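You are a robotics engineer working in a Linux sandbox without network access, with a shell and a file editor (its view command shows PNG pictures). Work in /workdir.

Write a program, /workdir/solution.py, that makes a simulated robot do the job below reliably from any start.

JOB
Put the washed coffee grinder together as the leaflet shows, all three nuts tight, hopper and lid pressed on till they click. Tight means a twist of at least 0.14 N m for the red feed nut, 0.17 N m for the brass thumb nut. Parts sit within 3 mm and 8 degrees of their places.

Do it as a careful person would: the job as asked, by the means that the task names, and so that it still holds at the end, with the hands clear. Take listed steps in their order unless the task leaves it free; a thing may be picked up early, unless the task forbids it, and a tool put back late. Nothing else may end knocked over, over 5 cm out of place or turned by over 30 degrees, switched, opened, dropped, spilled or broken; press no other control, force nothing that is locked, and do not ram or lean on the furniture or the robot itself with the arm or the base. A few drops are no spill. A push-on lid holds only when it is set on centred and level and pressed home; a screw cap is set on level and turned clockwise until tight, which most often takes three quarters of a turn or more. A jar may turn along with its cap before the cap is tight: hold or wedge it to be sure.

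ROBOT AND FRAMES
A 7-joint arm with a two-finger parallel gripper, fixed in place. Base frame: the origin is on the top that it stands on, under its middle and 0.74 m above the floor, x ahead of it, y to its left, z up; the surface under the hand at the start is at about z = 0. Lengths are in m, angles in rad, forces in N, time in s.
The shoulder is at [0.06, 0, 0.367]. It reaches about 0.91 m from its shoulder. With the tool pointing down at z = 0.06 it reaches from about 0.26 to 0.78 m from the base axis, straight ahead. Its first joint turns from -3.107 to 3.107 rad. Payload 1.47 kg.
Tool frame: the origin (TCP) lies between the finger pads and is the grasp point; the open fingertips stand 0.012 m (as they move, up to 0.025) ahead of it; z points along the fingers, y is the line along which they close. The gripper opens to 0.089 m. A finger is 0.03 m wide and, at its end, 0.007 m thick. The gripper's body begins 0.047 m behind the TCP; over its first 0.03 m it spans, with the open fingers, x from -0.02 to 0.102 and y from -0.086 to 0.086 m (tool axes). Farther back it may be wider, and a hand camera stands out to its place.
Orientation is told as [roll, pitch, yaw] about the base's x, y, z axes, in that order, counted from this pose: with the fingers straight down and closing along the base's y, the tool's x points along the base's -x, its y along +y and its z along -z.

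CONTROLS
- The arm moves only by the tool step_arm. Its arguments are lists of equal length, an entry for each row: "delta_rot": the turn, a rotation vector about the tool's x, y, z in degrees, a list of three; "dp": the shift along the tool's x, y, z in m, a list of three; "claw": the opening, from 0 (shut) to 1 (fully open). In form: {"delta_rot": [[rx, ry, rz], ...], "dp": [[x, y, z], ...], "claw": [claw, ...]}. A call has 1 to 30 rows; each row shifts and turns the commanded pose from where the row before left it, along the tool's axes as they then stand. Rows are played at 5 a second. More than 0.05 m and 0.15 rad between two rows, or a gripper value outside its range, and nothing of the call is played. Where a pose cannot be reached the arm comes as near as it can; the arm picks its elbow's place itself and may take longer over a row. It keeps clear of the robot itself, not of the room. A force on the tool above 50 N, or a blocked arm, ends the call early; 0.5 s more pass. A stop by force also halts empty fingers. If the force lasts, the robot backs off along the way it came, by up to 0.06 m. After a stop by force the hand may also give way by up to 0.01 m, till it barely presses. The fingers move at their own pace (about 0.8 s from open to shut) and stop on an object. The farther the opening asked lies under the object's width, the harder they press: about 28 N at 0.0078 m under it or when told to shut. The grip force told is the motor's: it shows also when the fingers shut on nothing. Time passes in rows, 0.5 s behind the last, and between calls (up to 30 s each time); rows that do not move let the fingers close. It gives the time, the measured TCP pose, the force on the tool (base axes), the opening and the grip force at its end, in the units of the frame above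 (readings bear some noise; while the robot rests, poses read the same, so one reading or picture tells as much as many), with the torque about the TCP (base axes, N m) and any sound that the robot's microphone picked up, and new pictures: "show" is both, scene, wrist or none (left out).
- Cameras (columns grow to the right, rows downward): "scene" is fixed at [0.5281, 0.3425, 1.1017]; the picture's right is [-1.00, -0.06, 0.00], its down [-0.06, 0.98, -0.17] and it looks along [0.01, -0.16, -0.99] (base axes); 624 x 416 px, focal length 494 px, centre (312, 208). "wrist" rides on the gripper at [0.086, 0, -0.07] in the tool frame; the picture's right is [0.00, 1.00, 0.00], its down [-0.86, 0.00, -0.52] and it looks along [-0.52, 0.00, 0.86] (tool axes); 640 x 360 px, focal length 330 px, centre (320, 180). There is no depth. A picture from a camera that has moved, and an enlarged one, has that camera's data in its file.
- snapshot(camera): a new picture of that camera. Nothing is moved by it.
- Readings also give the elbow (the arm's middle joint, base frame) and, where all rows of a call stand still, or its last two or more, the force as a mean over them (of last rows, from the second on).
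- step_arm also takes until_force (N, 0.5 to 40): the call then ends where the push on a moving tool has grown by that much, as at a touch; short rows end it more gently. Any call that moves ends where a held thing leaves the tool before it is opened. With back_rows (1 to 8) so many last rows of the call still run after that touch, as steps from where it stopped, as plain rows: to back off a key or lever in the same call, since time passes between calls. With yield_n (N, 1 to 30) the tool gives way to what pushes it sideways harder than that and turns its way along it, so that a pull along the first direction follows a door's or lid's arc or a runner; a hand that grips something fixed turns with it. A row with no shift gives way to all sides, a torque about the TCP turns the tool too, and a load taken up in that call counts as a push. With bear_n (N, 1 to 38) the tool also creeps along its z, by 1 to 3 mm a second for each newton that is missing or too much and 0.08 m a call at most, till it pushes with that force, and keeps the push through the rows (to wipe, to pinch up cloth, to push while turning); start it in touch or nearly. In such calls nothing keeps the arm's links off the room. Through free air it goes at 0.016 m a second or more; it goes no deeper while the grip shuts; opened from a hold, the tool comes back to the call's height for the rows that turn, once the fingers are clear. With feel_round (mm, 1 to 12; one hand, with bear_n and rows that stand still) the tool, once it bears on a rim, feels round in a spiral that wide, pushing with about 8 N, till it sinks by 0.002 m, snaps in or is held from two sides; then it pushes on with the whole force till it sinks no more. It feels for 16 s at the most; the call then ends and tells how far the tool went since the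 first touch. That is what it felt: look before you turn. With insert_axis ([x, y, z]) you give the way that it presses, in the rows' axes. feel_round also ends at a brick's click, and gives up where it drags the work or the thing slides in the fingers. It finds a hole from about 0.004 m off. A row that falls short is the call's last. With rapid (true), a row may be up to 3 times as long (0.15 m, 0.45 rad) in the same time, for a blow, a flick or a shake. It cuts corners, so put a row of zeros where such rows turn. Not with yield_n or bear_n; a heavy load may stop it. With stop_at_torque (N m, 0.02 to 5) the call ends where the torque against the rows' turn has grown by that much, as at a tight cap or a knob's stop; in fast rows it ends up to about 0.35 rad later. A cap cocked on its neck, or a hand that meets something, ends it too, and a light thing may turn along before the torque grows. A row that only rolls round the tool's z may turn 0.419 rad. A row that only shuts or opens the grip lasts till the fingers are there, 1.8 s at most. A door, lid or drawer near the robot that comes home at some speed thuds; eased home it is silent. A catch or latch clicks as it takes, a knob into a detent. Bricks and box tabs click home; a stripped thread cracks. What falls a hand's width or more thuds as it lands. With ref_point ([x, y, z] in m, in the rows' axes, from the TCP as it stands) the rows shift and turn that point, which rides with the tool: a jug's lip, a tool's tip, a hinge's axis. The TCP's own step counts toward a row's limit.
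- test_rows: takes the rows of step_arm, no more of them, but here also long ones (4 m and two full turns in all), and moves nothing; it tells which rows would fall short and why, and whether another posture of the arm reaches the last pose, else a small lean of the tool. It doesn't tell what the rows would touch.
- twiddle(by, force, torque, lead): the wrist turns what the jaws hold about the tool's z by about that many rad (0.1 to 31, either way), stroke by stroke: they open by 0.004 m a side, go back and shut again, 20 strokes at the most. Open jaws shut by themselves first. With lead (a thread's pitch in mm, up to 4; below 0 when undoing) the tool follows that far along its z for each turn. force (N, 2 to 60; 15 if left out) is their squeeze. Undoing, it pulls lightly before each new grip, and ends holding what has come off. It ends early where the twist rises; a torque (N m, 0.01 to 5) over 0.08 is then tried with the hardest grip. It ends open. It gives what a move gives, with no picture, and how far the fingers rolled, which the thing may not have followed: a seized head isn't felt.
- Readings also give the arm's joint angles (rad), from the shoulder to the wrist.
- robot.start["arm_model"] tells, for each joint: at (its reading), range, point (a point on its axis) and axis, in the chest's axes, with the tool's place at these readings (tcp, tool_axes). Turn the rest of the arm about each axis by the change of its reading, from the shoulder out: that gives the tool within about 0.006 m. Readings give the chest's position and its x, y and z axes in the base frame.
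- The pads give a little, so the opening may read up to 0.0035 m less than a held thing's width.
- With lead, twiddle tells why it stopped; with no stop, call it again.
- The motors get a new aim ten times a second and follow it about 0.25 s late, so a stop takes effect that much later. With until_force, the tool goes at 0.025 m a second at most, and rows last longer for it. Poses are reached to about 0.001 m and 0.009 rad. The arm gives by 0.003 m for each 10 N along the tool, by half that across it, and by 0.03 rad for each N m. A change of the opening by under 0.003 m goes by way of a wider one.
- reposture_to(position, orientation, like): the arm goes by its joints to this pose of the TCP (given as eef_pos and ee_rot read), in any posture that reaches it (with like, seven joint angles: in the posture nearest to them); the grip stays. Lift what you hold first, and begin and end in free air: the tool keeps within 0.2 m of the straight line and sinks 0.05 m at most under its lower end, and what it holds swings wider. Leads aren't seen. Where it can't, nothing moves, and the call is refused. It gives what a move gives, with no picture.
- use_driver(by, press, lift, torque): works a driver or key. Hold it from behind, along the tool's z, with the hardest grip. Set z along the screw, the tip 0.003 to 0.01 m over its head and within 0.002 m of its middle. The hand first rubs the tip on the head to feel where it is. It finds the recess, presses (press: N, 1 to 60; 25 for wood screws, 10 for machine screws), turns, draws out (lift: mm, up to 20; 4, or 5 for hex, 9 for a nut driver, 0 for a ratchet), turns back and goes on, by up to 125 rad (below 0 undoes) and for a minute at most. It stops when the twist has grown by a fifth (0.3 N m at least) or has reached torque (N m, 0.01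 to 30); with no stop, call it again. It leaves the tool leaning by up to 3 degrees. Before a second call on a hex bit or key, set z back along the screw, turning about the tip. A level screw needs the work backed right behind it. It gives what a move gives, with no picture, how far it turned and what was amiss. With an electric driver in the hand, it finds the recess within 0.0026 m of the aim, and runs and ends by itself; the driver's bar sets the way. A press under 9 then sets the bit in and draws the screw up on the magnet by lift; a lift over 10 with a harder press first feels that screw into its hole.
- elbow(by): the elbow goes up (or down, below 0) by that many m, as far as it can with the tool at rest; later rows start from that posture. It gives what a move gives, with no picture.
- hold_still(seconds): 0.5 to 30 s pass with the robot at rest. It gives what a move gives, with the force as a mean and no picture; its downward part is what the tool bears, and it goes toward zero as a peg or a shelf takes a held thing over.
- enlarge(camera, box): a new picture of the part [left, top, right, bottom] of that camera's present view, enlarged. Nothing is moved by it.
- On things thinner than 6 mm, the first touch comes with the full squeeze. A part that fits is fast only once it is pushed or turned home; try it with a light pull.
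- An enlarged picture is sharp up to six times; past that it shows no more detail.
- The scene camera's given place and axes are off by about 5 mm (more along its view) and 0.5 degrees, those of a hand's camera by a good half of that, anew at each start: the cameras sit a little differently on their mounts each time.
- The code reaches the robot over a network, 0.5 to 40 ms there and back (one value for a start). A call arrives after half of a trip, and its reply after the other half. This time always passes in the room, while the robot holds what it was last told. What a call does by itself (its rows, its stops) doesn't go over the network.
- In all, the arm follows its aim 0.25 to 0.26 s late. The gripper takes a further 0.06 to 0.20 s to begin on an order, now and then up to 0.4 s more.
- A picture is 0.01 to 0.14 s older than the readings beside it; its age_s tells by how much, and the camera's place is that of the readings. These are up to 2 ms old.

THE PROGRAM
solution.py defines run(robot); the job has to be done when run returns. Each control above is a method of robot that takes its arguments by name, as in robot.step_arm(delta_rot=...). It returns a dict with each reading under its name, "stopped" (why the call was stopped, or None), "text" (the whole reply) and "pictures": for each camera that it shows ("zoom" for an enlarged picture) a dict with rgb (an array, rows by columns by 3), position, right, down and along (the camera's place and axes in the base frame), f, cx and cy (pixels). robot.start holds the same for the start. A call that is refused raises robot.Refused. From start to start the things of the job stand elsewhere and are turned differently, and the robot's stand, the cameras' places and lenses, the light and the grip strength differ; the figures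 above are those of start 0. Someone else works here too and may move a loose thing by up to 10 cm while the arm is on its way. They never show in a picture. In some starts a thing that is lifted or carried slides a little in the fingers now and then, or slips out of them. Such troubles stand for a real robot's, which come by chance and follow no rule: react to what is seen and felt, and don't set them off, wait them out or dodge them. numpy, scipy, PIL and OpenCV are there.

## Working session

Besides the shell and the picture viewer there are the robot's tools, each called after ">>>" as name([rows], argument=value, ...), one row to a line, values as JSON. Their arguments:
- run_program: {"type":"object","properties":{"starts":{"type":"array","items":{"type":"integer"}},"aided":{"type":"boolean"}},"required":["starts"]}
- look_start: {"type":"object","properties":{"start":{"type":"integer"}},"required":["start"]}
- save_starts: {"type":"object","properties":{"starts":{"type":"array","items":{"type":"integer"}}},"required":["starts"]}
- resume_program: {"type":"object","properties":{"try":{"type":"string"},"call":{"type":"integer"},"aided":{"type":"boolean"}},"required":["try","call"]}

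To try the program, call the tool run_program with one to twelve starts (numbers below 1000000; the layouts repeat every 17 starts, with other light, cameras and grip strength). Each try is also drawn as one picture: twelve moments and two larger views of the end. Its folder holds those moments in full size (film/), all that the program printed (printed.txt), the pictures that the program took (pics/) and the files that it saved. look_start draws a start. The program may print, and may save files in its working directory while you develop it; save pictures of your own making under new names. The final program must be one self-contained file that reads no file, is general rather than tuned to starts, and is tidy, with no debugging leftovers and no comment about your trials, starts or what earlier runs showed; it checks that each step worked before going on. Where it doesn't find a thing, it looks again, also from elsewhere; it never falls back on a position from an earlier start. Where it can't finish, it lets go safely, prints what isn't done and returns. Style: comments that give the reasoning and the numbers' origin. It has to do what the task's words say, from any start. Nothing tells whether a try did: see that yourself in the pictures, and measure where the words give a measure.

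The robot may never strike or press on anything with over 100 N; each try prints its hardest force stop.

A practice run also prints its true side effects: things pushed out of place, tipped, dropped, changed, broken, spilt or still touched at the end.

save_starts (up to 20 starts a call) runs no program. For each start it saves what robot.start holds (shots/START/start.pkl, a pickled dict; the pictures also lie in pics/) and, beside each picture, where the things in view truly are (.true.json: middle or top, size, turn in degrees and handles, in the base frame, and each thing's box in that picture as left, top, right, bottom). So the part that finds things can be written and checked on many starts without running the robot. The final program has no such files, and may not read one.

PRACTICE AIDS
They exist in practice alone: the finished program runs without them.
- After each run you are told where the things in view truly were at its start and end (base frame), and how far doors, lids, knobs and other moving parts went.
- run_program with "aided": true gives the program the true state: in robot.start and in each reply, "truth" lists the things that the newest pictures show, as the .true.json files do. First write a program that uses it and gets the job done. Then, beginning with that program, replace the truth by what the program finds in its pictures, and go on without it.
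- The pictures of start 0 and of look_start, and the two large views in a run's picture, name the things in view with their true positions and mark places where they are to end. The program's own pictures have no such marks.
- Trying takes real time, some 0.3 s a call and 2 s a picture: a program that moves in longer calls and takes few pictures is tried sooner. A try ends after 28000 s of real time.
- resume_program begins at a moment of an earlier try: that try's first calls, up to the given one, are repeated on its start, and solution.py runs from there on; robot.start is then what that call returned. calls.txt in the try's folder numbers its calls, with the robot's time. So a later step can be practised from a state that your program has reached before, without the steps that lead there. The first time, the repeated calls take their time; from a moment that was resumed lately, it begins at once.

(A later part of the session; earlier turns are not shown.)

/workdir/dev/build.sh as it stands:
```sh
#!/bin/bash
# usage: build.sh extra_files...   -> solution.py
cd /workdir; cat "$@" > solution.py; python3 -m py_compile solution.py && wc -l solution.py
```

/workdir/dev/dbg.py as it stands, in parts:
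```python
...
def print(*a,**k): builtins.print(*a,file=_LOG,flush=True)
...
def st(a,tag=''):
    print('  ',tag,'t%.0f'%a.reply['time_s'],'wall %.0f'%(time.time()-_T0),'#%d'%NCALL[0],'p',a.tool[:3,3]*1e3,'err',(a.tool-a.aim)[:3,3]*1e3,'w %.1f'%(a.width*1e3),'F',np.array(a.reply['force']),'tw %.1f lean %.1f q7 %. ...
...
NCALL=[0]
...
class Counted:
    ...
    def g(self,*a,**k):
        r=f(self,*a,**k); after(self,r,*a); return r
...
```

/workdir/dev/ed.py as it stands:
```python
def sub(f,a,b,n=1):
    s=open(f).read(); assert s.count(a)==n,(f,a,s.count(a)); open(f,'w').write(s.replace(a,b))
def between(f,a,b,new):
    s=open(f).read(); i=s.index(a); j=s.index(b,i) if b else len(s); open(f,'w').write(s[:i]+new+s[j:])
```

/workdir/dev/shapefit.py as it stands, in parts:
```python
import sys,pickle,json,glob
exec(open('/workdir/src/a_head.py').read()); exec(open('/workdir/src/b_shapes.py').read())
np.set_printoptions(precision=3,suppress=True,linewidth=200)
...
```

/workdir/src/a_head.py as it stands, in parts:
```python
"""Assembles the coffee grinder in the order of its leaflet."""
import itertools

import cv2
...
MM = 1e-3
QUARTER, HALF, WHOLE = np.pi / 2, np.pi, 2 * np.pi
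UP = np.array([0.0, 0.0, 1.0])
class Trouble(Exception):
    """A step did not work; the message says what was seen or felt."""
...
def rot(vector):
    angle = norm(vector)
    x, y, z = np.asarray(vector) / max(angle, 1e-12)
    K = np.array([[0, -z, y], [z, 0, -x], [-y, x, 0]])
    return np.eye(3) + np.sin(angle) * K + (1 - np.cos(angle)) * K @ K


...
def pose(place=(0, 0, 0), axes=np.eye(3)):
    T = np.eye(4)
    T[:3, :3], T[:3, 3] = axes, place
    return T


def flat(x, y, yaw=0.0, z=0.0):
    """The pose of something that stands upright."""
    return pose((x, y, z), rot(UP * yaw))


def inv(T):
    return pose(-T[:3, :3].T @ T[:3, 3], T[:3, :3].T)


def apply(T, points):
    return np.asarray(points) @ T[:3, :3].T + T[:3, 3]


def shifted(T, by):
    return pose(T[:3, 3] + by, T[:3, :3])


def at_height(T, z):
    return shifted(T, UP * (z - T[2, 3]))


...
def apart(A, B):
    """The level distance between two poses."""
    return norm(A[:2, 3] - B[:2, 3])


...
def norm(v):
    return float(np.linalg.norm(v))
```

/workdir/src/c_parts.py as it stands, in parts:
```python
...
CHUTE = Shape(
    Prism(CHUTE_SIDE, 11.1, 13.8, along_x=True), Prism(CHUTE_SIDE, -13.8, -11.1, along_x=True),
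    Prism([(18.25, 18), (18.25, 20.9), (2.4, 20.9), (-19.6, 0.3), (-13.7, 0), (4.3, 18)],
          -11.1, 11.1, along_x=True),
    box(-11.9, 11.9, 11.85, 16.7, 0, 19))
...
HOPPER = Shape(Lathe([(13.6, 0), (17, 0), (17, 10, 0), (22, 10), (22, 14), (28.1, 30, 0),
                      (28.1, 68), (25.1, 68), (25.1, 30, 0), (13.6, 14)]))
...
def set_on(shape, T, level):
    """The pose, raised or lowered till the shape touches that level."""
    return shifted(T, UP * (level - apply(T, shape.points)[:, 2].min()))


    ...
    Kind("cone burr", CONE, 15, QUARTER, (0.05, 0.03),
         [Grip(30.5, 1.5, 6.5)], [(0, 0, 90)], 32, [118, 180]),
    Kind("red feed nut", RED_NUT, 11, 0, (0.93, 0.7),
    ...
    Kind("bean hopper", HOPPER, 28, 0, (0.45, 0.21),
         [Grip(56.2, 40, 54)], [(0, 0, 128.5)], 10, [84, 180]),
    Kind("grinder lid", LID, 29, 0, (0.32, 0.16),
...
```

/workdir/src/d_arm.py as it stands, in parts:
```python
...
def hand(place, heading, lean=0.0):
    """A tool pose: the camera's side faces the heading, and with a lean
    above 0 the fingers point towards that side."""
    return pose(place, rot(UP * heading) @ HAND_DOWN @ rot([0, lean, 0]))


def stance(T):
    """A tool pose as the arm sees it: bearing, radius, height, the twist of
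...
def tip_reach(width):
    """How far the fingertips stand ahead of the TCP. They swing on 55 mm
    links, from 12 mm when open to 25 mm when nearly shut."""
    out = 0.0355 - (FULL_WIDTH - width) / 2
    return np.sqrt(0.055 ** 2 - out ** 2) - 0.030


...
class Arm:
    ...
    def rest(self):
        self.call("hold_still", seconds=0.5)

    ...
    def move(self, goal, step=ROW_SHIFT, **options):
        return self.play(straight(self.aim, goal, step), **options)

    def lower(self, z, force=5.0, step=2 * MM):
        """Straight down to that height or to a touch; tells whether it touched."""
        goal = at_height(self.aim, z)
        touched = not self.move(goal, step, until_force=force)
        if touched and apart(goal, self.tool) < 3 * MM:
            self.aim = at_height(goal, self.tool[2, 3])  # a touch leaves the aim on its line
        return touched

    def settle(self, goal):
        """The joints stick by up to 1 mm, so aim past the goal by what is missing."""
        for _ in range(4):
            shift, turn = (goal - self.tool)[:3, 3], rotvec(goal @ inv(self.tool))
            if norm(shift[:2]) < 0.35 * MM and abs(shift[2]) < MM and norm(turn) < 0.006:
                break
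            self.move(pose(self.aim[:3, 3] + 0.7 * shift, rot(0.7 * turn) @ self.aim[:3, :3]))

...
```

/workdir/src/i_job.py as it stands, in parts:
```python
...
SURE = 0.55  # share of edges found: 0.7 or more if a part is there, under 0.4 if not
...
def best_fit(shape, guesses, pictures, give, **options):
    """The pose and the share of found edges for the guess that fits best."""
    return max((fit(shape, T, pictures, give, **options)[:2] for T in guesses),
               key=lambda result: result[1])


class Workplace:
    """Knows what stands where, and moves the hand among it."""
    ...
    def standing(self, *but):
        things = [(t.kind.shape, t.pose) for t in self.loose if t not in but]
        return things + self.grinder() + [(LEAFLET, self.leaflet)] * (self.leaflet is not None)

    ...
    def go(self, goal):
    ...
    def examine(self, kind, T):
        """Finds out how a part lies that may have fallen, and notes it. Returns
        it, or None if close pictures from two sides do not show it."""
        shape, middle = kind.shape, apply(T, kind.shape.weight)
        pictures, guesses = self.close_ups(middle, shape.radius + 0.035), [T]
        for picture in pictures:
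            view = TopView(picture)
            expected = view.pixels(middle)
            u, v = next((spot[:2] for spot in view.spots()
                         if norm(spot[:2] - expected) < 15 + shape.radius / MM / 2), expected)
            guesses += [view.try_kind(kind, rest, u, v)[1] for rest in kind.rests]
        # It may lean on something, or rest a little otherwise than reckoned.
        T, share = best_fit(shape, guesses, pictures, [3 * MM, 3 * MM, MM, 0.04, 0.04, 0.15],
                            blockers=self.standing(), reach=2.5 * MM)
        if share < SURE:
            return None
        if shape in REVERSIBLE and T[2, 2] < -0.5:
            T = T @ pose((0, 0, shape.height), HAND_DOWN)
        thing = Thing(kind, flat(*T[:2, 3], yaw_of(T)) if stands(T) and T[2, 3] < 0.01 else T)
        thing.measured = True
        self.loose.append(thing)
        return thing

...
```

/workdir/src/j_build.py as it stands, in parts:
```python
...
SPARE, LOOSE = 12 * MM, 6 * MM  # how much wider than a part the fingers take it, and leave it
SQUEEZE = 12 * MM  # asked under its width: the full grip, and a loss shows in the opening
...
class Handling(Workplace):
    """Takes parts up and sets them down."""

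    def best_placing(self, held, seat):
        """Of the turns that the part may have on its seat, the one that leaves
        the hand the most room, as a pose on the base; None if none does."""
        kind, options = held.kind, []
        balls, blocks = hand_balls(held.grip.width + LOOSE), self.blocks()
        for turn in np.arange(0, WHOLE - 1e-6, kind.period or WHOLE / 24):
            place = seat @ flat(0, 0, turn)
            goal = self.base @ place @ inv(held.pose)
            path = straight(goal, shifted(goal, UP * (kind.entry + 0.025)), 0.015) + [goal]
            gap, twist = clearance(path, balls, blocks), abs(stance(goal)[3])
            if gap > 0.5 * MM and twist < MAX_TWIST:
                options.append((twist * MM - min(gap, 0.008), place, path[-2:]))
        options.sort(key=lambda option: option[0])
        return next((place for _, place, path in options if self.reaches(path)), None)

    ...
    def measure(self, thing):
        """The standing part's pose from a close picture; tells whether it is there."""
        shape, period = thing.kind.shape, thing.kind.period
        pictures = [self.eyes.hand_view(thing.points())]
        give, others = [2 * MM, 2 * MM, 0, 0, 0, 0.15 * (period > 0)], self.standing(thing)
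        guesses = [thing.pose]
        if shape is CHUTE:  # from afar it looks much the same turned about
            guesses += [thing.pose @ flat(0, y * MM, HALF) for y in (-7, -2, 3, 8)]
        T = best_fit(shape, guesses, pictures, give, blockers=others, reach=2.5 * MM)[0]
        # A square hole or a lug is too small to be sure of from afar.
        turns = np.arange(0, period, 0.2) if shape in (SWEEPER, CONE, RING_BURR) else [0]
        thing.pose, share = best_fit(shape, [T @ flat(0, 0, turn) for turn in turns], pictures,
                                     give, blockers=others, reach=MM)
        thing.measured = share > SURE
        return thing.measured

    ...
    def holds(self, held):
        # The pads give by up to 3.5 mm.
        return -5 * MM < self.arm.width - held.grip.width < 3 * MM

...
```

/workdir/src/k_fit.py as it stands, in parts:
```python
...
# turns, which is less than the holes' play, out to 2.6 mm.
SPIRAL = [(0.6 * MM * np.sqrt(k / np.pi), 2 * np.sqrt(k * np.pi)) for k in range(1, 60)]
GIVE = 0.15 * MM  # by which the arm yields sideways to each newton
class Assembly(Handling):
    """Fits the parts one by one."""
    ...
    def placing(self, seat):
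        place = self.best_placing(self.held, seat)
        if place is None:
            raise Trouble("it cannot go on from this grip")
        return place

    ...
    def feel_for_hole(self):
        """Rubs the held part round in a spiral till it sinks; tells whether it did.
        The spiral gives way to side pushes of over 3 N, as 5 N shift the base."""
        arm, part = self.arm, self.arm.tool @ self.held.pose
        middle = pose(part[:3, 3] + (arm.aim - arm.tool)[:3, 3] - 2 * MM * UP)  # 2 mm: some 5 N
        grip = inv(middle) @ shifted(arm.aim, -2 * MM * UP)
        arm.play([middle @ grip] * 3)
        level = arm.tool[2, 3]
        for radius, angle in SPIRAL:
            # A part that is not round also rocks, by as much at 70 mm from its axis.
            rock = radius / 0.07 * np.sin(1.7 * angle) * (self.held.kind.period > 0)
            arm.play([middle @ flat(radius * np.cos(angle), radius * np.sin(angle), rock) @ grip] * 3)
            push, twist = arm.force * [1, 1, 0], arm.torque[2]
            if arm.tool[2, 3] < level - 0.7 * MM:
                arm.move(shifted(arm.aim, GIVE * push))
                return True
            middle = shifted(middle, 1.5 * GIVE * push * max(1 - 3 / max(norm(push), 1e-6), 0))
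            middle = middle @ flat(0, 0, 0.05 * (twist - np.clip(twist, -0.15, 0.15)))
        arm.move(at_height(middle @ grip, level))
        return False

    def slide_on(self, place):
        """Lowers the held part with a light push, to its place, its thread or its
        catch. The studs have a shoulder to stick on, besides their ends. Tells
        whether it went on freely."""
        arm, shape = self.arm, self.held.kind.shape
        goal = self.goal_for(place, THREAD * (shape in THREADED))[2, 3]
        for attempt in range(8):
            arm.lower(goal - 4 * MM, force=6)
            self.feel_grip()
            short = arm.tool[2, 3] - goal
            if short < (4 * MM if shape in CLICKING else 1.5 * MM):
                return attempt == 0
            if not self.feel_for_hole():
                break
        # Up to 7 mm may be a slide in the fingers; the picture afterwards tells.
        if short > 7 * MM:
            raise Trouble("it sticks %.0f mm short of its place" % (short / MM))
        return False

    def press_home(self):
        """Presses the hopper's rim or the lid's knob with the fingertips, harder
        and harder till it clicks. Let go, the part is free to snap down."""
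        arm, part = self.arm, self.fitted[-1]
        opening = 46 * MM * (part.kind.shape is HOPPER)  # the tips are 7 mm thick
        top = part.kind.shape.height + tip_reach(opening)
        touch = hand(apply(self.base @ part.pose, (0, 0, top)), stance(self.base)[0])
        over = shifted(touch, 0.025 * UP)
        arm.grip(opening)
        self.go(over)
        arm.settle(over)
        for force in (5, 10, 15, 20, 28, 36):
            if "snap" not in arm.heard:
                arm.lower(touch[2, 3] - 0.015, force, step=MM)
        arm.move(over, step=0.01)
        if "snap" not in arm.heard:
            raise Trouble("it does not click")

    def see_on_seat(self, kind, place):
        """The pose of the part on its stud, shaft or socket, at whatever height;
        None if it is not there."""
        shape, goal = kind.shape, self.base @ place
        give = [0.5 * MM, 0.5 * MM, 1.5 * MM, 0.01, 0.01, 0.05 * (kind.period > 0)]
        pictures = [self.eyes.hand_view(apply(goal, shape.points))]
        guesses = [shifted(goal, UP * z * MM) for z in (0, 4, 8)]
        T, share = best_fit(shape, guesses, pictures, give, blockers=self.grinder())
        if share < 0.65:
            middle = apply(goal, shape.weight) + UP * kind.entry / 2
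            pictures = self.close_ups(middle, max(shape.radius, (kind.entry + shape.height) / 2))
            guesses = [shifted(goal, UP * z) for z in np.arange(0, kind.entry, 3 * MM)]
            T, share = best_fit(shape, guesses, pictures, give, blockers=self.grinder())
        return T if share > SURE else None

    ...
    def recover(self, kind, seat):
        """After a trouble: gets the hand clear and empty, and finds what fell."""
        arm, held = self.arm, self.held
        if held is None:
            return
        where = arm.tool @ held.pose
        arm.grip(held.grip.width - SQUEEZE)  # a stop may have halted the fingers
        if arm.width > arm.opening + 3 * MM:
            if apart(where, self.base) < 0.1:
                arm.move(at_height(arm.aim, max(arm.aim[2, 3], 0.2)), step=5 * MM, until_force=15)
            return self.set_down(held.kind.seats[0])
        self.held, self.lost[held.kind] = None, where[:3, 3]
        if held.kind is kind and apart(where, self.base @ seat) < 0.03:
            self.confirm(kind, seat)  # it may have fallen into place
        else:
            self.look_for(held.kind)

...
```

```bash
cd /workdir; exec 2>&1; python3 - <<'E'
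exec(open('/workdir/dev/ed.py').read())
f='src/c_parts.py'
sub(f,'10, [84, 180])','10, [73, 90, 180])')
sub(f,'32, [118, 180])','32, [118, 180, 90])')
f='src/i_job.py'
sub(f,'''        T, share = best_fit(shape, guesses, pictures, [3 * MM, 3 * MM, MM, 0.04, 0.04, 0.15],
                            blockers=self.standing(), reach=2.5 * MM)
        if share < SURE:
''','''        options = dict(give=[3 * MM, 3 * MM, MM, 0.04, 0.04, 0.15], blockers=self.standing(),
                       reach=2.5 * MM)
        T, share = best_fit(shape, guesses, pictures, **options)
        if share < 0.75:
            middle = pose(apply(T, shape.weight))
            guesses = [set_on(shape, middle @ pose(axes=rot([x, y, 0])) @ inv(middle) @ T, 0)
                       for x, y in itertools.product((0, -0.15, 0.15, -0.3, 0.3), repeat=2)]
            T, share = best_fit(shape, [T] + guesses, pictures, **options)
        if share < SURE:
''')
f='src/j_build.py'
between(f,'        guesses = [thing.pose]\n        if shape is CHUTE','        # A square hole or a lug','''        # From afar, the chute looks much the same turned about.
        ways = [thing.pose] + [thing.pose @ flat(0, 0, HALF)] * (shape is CHUTE)
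        for steps in (np.zeros(1), np.arange(-9, 10, 3) * MM):
            guesses = [shifted(T, (x, y, 0)) for T in ways for x in steps for y in steps]
            T, share = best_fit(shape, guesses, pictures, give, blockers=others, reach=2.5 * MM)
            if share > 0.8:
                break
''')
sub(f,'''    def best_placing(self, held, seat):
        """Of the turns that the part may have on its seat, the one that leaves
        the hand the most room, as a pose on the base; None if none does."""''','''    def best_placing(self, held, seat, least=0.5 * MM):
        """Of the turns that the part may have on its seat, the one that leaves the
        hand the most room, as a pose on the base; None if none leaves the least."""''')
sub(f,'if gap > 0.5 * MM and twist < MAX_TWIST:','if gap > least and twist < MAX_TWIST:')
sub(f,'''        arm.grip(held.grip.width - SQUEEZE)
        if not self.holds(held):
            arm.grip(held.grip.width + SPARE)''','''        arm.grip(held.grip.width - SQUEEZE)
        if not self.holds(held):
            arm.rest()  # the fingers may be late
        if not self.holds(held):
            arm.grip(held.grip.width + SPARE)''')
f='src/k_fit.py'
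sub(f,'''        place = self.best_placing(self.held, seat)
''','''        # The grasp was chosen with room to spare, but no part lies quite as planned.
        place = self.best_placing(self.held, seat, least=-0.5 * MM)
''')
sub(f,'''SPIRAL = [(0.6 * MM * np.sqrt(k / np.pi), 2 * np.sqrt(k * np.pi)) for k in range(1, 60)]''','''SPIRAL = [(0.6 * MM * np.sqrt(k / np.pi), 2 * np.sqrt(k * np.pi)) for k in range(60)]''')
between(f,'        arm, part = self.arm, self.arm.tool @ self.held.pose\n        middle','    def slide_on','''        arm, part = self.arm, self.arm.tool @ self.held.pose
        middle = pose(part[:3, 3] + (arm.aim - arm.tool)[:3, 3])
        grip, level = inv(middle) @ arm.aim, arm.tool[2, 3]
        for radius, angle in SPIRAL:
            # A part that is not round also rocks, by as much at 70 mm from its axis.
            rock = radius / 0.07 * np.sin(1.7 * angle) * (self.held.kind.period > 0)
            goal = middle @ flat(radius * np.cos(angle), radius * np.sin(angle), rock) @ grip
            arm.play([at_height(goal, arm.tool[2, 3] - 2.2 * MM)] * 3)  # some 5 N
            push, twist = arm.force * [1, 1, 0], arm.torque[2]
            if arm.tool[2, 3] < level - 1.2 * MM:  # a rim gives by 0.5 mm at the most
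                arm.move(shifted(arm.aim, GIVE * push))
                return True
            middle = shifted(middle, 1.5 * GIVE * push * max(1 - 3 / max(norm(push), 1e-6), 0))
            middle = middle @ flat(0, 0, 0.05 * (twist - np.clip(twist, -0.15, 0.15)))
        arm.move(at_height(middle @ grip, level))
        return False

''')
between(f,'    def press_home','    def see_on_seat','''    def press_home(self):
        """Presses the hopper's rim or the lid's knob with the fingertips till it
        clicks. Let go, the part is free to snap down."""
        arm, part = self.arm, self.fitted[-1]
        opening = 46 * MM * (part.kind.shape is HOPPER)  # the tips are 7 mm thick
        top = part.kind.shape.height + tip_reach(opening)
        touch = hand(apply(self.base @ part.pose, (0, 0, top)), stance(self.base)[0])
        over = shifted(touch, 0.025 * UP)
        arm.grip(opening)
        self.go(over)
        arm.settle(shifted(over, -0.018 * UP)) if arm.move(shifted(over, -0.018 * UP), step=5 * MM) else None
        arm.heard = ""
        arm.lower(touch[2, 3] - 0.01, force=2, step=MM)
        for _ in range(40):
            if arm.heard or arm.force[2] > 30:
                break
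            arm.play([shifted(arm.aim, GIVE * arm.force * [1, 1, 0] - 0.6 * MM * UP)] * 3)
        arm.move(at_height(arm.aim, over[2, 3]))
        if "snap" not in arm.heard:
            raise Trouble("it does not click")

''')
sub(f,'''        arm.grip(held.grip.width - SQUEEZE)  # a stop may have halted the fingers
''','''        with contextlib.suppress(Slipped):
            arm.grip(held.grip.width - SQUEEZE)  # a stop may have halted the fingers
''')
sub('src/a_head.py','import itertools\n','import contextlib\nimport itertools\n')
E
cat >> dev/dbg.py <<'E'
_ti=Workplace.take_in
def _t(self,*a,**k):
    before={id(t):t.pose for t in self.loose}; r=_ti(self,*a,**k)
    for t in self.loose:
        if id(t) in before and apart(before[id(t)],t.pose)>.015: print('   MOVED',t.kind.name,before[id(t)][:2,3]*1e3,'->',t.pose[:2,3]*1e3,'#%d'%NCALL[0])
    return r
Workplace.take_in=_t
_ph=Assembly.press_home
def _p(self):
    a=self.arm; tr=[]; pl=a.play
    def play(*k,**o):
        h=a.heard; r=pl(*k,**o); T=inv(self.base)@a.tool; tr.append('(%.1f,%.1f,%.1f|%.1f,%.1f,%.1f%s)'%(*T[:3,3]*1e3,*(self.base[:3,:3].T@a.force),' '+a.heard if a.heard!=h else '')); return r
    a.play=play
    try: _ph(self)
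    finally: del a.play; print('   press',' '.join(tr[2:]))
Assembly.press_home=_p
_ho=Handling.holds
def _h(self,held):
    r=_ho(self,held)
    if not r: print('   width %.1f for %.1f'%(self.arm.width*1e3,held.grip.width*1e3))
    return r
Handling.holds=_h
E
cat > dev/x_pop.py <<'E'
_leave=Assembly.leave
def _truth(j,tag):
    r=j.arm.robot.snapshot(camera='scene')
    tr=r.get('truth'); tr=tr.get('things',tr) if isinstance(tr,dict) else tr
    if isinstance(tr,dict): tr=sum((v if isinstance(v,list) else v.get('things',[]) for v in tr.values()),[])
    r2=j.arm.robot.snapshot(camera='wrist').get('truth'); r2=r2.get('things',r2) if isinstance(r2,dict) else r2
    if isinstance(r2,dict): r2=sum((v if isinstance(v,list) else v.get('things',[]) for v in r2.values()),[])
    d={t['name']:t for t in list(tr)+list(r2)}
    print('   TRUTH',tag,[(n,apply(inv(j.base),d[n]['centre'])*1e3) for n in ('bean hopper','grinder lid') if n in d])
def _try(j):
    try: j.press_home(); return True
    except Trouble as e: print('   ',e); return False
def _x(j):
    a=j.arm
    if len(j.fitted)==14:
      try:
        try: _truth(j,'done')
        except Exception as e: print('truth?',e,a.robot.snapshot(camera='wrist').get('truth'))
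        top=a.aim; a.heard=''
        a.lower(.23,force=2,step=MM); a.play([shifted(a.aim,-2.5*MM*UP)]*3); tr=[]
        for k in range(16):
            a.play([shifted(a.aim,j.base[:3,0]*.3*MM)]*3); T=inv(j.base)@a.tool
            tr.append('(%.1f,%.1f,%.1f|%.1f,%.1f,%.1f%s)'%(*T[:3,3]*1e3,*(j.base[:3,:3].T@a.force),' '+a.heard if a.heard else ''))
            if a.heard: break
            if k in (5,10): a.play([shifted(a.aim,-2*MM*UP)]*3)
        print('   SHEAR',' '.join(tr)); a.move(at_height(a.aim,top[2,3])); _truth(j,'sheared')
        if a.heard:
            ok=_try(j); _truth(j,'re-pressed %s'%ok)
            for lift in (3,8):
                if ok: break
                lid=j.fitted[-1]; g=lid.kind.grips[0]
                G=hand(apply(j.base@lid.pose,(0,0,g.tips+tip_reach(g.width))),stance(j.base)[0])
                a.grip(g.width+SPARE); j.go(shifted(G,.025*UP)); a.move(G,step=.005); a.settle(G); a.heard=''
                a.grip(g.width-SQUEEZE); st(a,'gripped '+a.heard)
                a.move(shifted(a.aim,lift*MM*UP),step=.002); st(a,'lifted '+a.heard); _truth(j,'lifted %d'%lift)
                a.lower(G[2,3]-3*MM,force=3,step=MM); st(a,'lowered '+a.heard)
                a.grip(g.width+LOOSE); a.move(shifted(G,.025*UP)); st(a,'let go '+a.heard); _truth(j,'let go')
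                ok='snap' in a.heard or _try(j); _truth(j,'pressed %s'%ok)
      except Exception as e:
        import traceback; print(traceback.format_exc())
    _leave(j)
Assembly.leave=_x
E
grep -rn "truth" runs/*/solution.py | head -5 | cut -c1-220; dev/build.sh src/*.py dev/dbg.py dev/x_pop.py
```

```text
runs/002_start9/solution.py:4:    t=robot.start['truth']
runs/004_start0/solution.py:81:    for t in robot.start['truth']:
runs/005_start15/solution.py:81:    for t in robot.start['truth']:
runs/005_start6/solution.py:81:    for t in robot.start['truth']:
runs/006_start0/solution.py:80:    t=[t for t in robot.start['truth'] if t['name']=='grinder base'][0]
2331 solution.py
```

```bash
cd /workdir; exec 2>&1; python3 - <<'E'
exec(open('/workdir/dev/ed.py').read())
f='src/k_fit.py'
sub(f,'''        over = shifted(touch, 0.025 * UP)
        arm.grip(opening)
        self.go(over)
        arm.settle(shifted(over, -0.018 * UP)) if arm.move(shifted(over, -0.018 * UP), step=5 * MM) else None
''','''        over, near = shifted(touch, 0.025 * UP), shifted(touch, 6 * MM * UP)
        arm.grip(opening)
        self.go(over)
        arm.move(near, step=5 * MM)
        arm.settle(near)
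''')
E
dev/build.sh src/*.py dev/dbg.py dev/x_pop.py; python3 -m pyflakes solution.py 2>&1 | head
```

```text
2332 solution.py
python3.13: No module named pyflakes
```

>>> run_program(starts=[29,1,2,3], aided=true)

```text
start 29: the program ran to its end; ended at 1551 s after 939 calls; force stops 0; side effects: none; picture: runs/026_start29/film.png
truly, at the start (base frame, m): grinder base middle [0.375, -0.121, 0.068], turned -48.0 degrees; grounds sweeper middle [0.268, -0.224, 0.01], turned 68.0 degrees; cone burr middle [0.666, -0.356, 0.009], turned -37.0 degrees; spacer sleeve middle [0.439, -0.01, 0.01], turned 106.0 degrees; spacer sleeve middle [0.413, 0.035, 0.01], turned 153.0 degrees; burr carrier middle [0.593, -0.178, 0.017], turned -10.0 degrees; ring burr middle [0.716, -0.255, 0.011], turned -166.0 degrees; throat plate middle [0.521, -0.311, 0.011], turned 117.0 degrees; orange scale ring middle [0.171, -0.078, 0.007], turned -157.0 degrees; grounds chute middle [0.363, 0.101, 0.016], turned -15.0 degrees; red feed nut middle [0.5, -0.115, 0.01], turned -63.0 degrees; brass thumb nut middle [0.312, 0.132, 0.008], turned 47.0 degrees; brass thumb nut middle [0.285, -0.038, 0.008], turned -45.0 degrees; bean hopper middle [0.313, 0.034, 0.034], turned 167.0 degrees; grinder lid middle [0.169, 0.167, 0.013], turned 157.0 degrees; leaflet middle [0.321, -0.528, 0.133], turned 132.0 degrees
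truly, at the end (base frame, m): grinder base middle [0.375, -0.12, 0.068], turned -47.0 degrees; burr carrier middle [0.377, -0.12, 0.099], turned -47.0 degrees; throat plate middle [0.376, -0.119, 0.127], turned 133.0 degrees; orange scale ring middle [0.377, -0.119, 0.129], turned 171.0 degrees; grounds chute middle [0.327, -0.164, 0.054], turned -47.0 degrees; brass thumb nut middle [0.417, -0.164, 0.13], turned -46.0 degrees; brass thumb nut middle [0.336, -0.075, 0.13], turned 150.0 degrees; bean hopper middle [0.376, -0.119, 0.163], turned 137.0 degrees; grinder lid middle [0.376, -0.119, 0.205], turned 143.0 degrees

start 1: the program ran to its end; ended at 1506 s after 919 calls; force stops 0; side effects: none; picture: runs/026_start1/film.png
truly, at the start (base frame, m): grinder base middle [0.408, -0.287, 0.068], turned -140.0 degrees; grounds sweeper middle [0.275, -0.402, 0.01], turned 87.0 degrees; cone burr middle [0.542, -0.234, 0.009], turned -140.0 degrees; spacer sleeve middle [0.498, -0.2, 0.01], turned -111.0 degrees; spacer sleeve middle [0.198, -0.226, 0.01], turned -80.0 degrees; burr carrier middle [0.568, -0.367, 0.017], turned -105.0 degrees; ring burr middle [0.683, -0.473, 0.011], turned 11.0 degrees; throat plate middle [0.524, -0.51, 0.011], turned 136.0 degrees; orange scale ring middle [0.271, -0.252, 0.007], turned 174.0 degrees; red feed nut middle [0.613, -0.264, 0.01], turned -42.0 degrees; brass thumb nut middle [0.479, -0.084, 0.008], turned 79.0 degrees; bean hopper middle [0.353, -0.182, 0.034], turned 48.0 degrees; grinder lid middle [0.394, -0.053, 0.013], turned -2.0 degrees
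truly, at the end (base frame, m): grinder base middle [0.408, -0.287, 0.068], turned -140.0 degrees; spacer sleeve middle [0.363, -0.327, 0.08], turned -40.0 degrees; burr carrier middle [0.409, -0.288, 0.099], turned 40.0 degrees; throat plate middle [0.409, -0.288, 0.127], turned -140.0 degrees; orange scale ring middle [0.409, -0.289, 0.129], turned -71.0 degrees; grounds chute middle [0.365, -0.237, 0.054], turned -140.0 degrees; brass thumb nut middle [0.455, -0.249, 0.13], turned 113.0 degrees; brass thumb nut middle [0.363, -0.326, 0.13], turned 168.0 degrees; bean hopper middle [0.409, -0.288, 0.163], turned 121.0 degrees; grinder lid middle [0.409, -0.288, 0.203], turned -46.0 degrees

start 2: the program ran to its end; ended at 1315 s after 746 calls; force stops 0; side effects: none; picture: runs/026_start2/film.png
truly, at the start (base frame, m): grinder base middle [0.338, -0.27, 0.068], turned 42.0 degrees; grounds sweeper middle [0.538, -0.063, 0.01], turned -21.0 degrees; cone burr middle [0.504, -0.163, 0.009], turned -174.0 degrees; spacer sleeve middle [0.603, -0.085, 0.01], turned 101.0 degrees; spacer sleeve middle [0.65, -0.16, 0.01], turned -117.0 degrees; burr carrier middle [0.606, -0.264, 0.017], turned -37.0 degrees; ring burr middle [0.676, -0.408, 0.011], turned 12.0 degrees; throat plate middle [0.776, -0.311, 0.011], turned -45.0 degrees; orange scale ring middle [0.367, -0.008, 0.007], turned -167.0 degrees; grounds chute middle [0.303, 0.055, 0.016], turned 18.0 degrees; red feed nut middle [0.664, -0.221, 0.01], turned 144.0 degrees; brass thumb nut middle [0.382, -0.1, 0.008], turned -63.0 degrees; brass thumb nut middle [0.42, 0.108, 0.008], turned -116.0 degrees; bean hopper middle [0.5, 0.036, 0.034], turned 40.0 degrees; grinder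 lid middle [0.192, 0.17, 0.013], turned -117.0 degrees; leaflet middle [0.499, -0.572, 0.133], turned 118.0 degrees
truly, at the end (base frame, m): grinder base middle [0.338, -0.27, 0.068], turned 42.0 degrees; burr carrier middle [0.336, -0.269, 0.099], turned 42.0 degrees; ring burr middle [0.336, -0.269, 0.105], turned 42.0 degrees; throat plate middle [0.337, -0.269, 0.127], turned -138.0 degrees; orange scale ring middle [0.337, -0.269, 0.129], turned 145.0 degrees; grounds chute middle [0.382, -0.318, 0.054], turned 42.0 degrees; brass thumb nut middle [0.292, -0.309, 0.13], turned -180.0 degrees; brass thumb nut middle [0.381, -0.229, 0.13], turned -109.0 degrees; bean hopper middle [0.337, -0.269, 0.163], turned -7.0 degrees; grinder lid middle [0.337, -0.269, 0.203], turned -179.0 degrees

start 3: the program ran to its end; ended at 1405 s after 830 calls; force stops 0; side effects: none; picture: runs/026_start3/film.png
truly, at the start (base frame, m): grinder base middle [0.421, 0.311, 0.068], turned 60.0 degrees; grounds sweeper middle [0.642, 0.339, 0.01], turned -3.0 degrees; cone burr middle [0.522, 0.168, 0.009], turned -171.0 degrees; spacer sleeve middle [0.549, 0.275, 0.01], turned 117.0 degrees; spacer sleeve middle [0.136, 0.278, 0.01], turned -174.0 degrees; burr carrier middle [0.696, 0.173, 0.017], turned 122.0 degrees; ring burr middle [0.863, 0.14, 0.011], turned 169.0 degrees; throat plate middle [0.432, 0.121, 0.011], turned 65.0 degrees; orange scale ring middle [0.238, 0.26, 0.007], turned -3.0 degrees; grounds chute middle [0.279, 0.154, 0.016], turned 149.0 degrees; red feed nut middle [0.775, 0.334, 0.01], turned -50.0 degrees; brass thumb nut middle [0.207, 0.336, 0.008], turned -68.0 degrees; brass thumb nut middle [0.287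, 0.07, 0.008], turned 159.0 degrees; bean hopper middle [-0.008, 0.329, 0.034], turned -165.0 degrees; grinder lid middle [0.096, 0.353, 0.013], turned -167.0 degrees; leaflet middle [0.671, -0.122, 0.133], turned 170.0 degrees
truly, at the end (base frame, m): grinder base middle [0.421, 0.311, 0.068], turned 60.0 degrees; burr carrier middle [0.42, 0.312, 0.099], turned -120.0 degrees; throat plate middle [0.42, 0.312, 0.127], turned 60.0 degrees; orange scale ring middle [0.42, 0.312, 0.129], turned -18.0 degrees; grounds chute middle [0.478, 0.279, 0.054], turned 60.0 degrees; brass thumb nut middle [0.39, 0.26, 0.13], turned -88.0 degrees; brass thumb nut middle [0.45, 0.364, 0.13], turned -177.0 degrees; bean hopper middle [0.42, 0.313, 0.163], turned 135.0 degrees; grinder lid middle [0.42, 0.313, 0.203], turned 149.0 degrees
```

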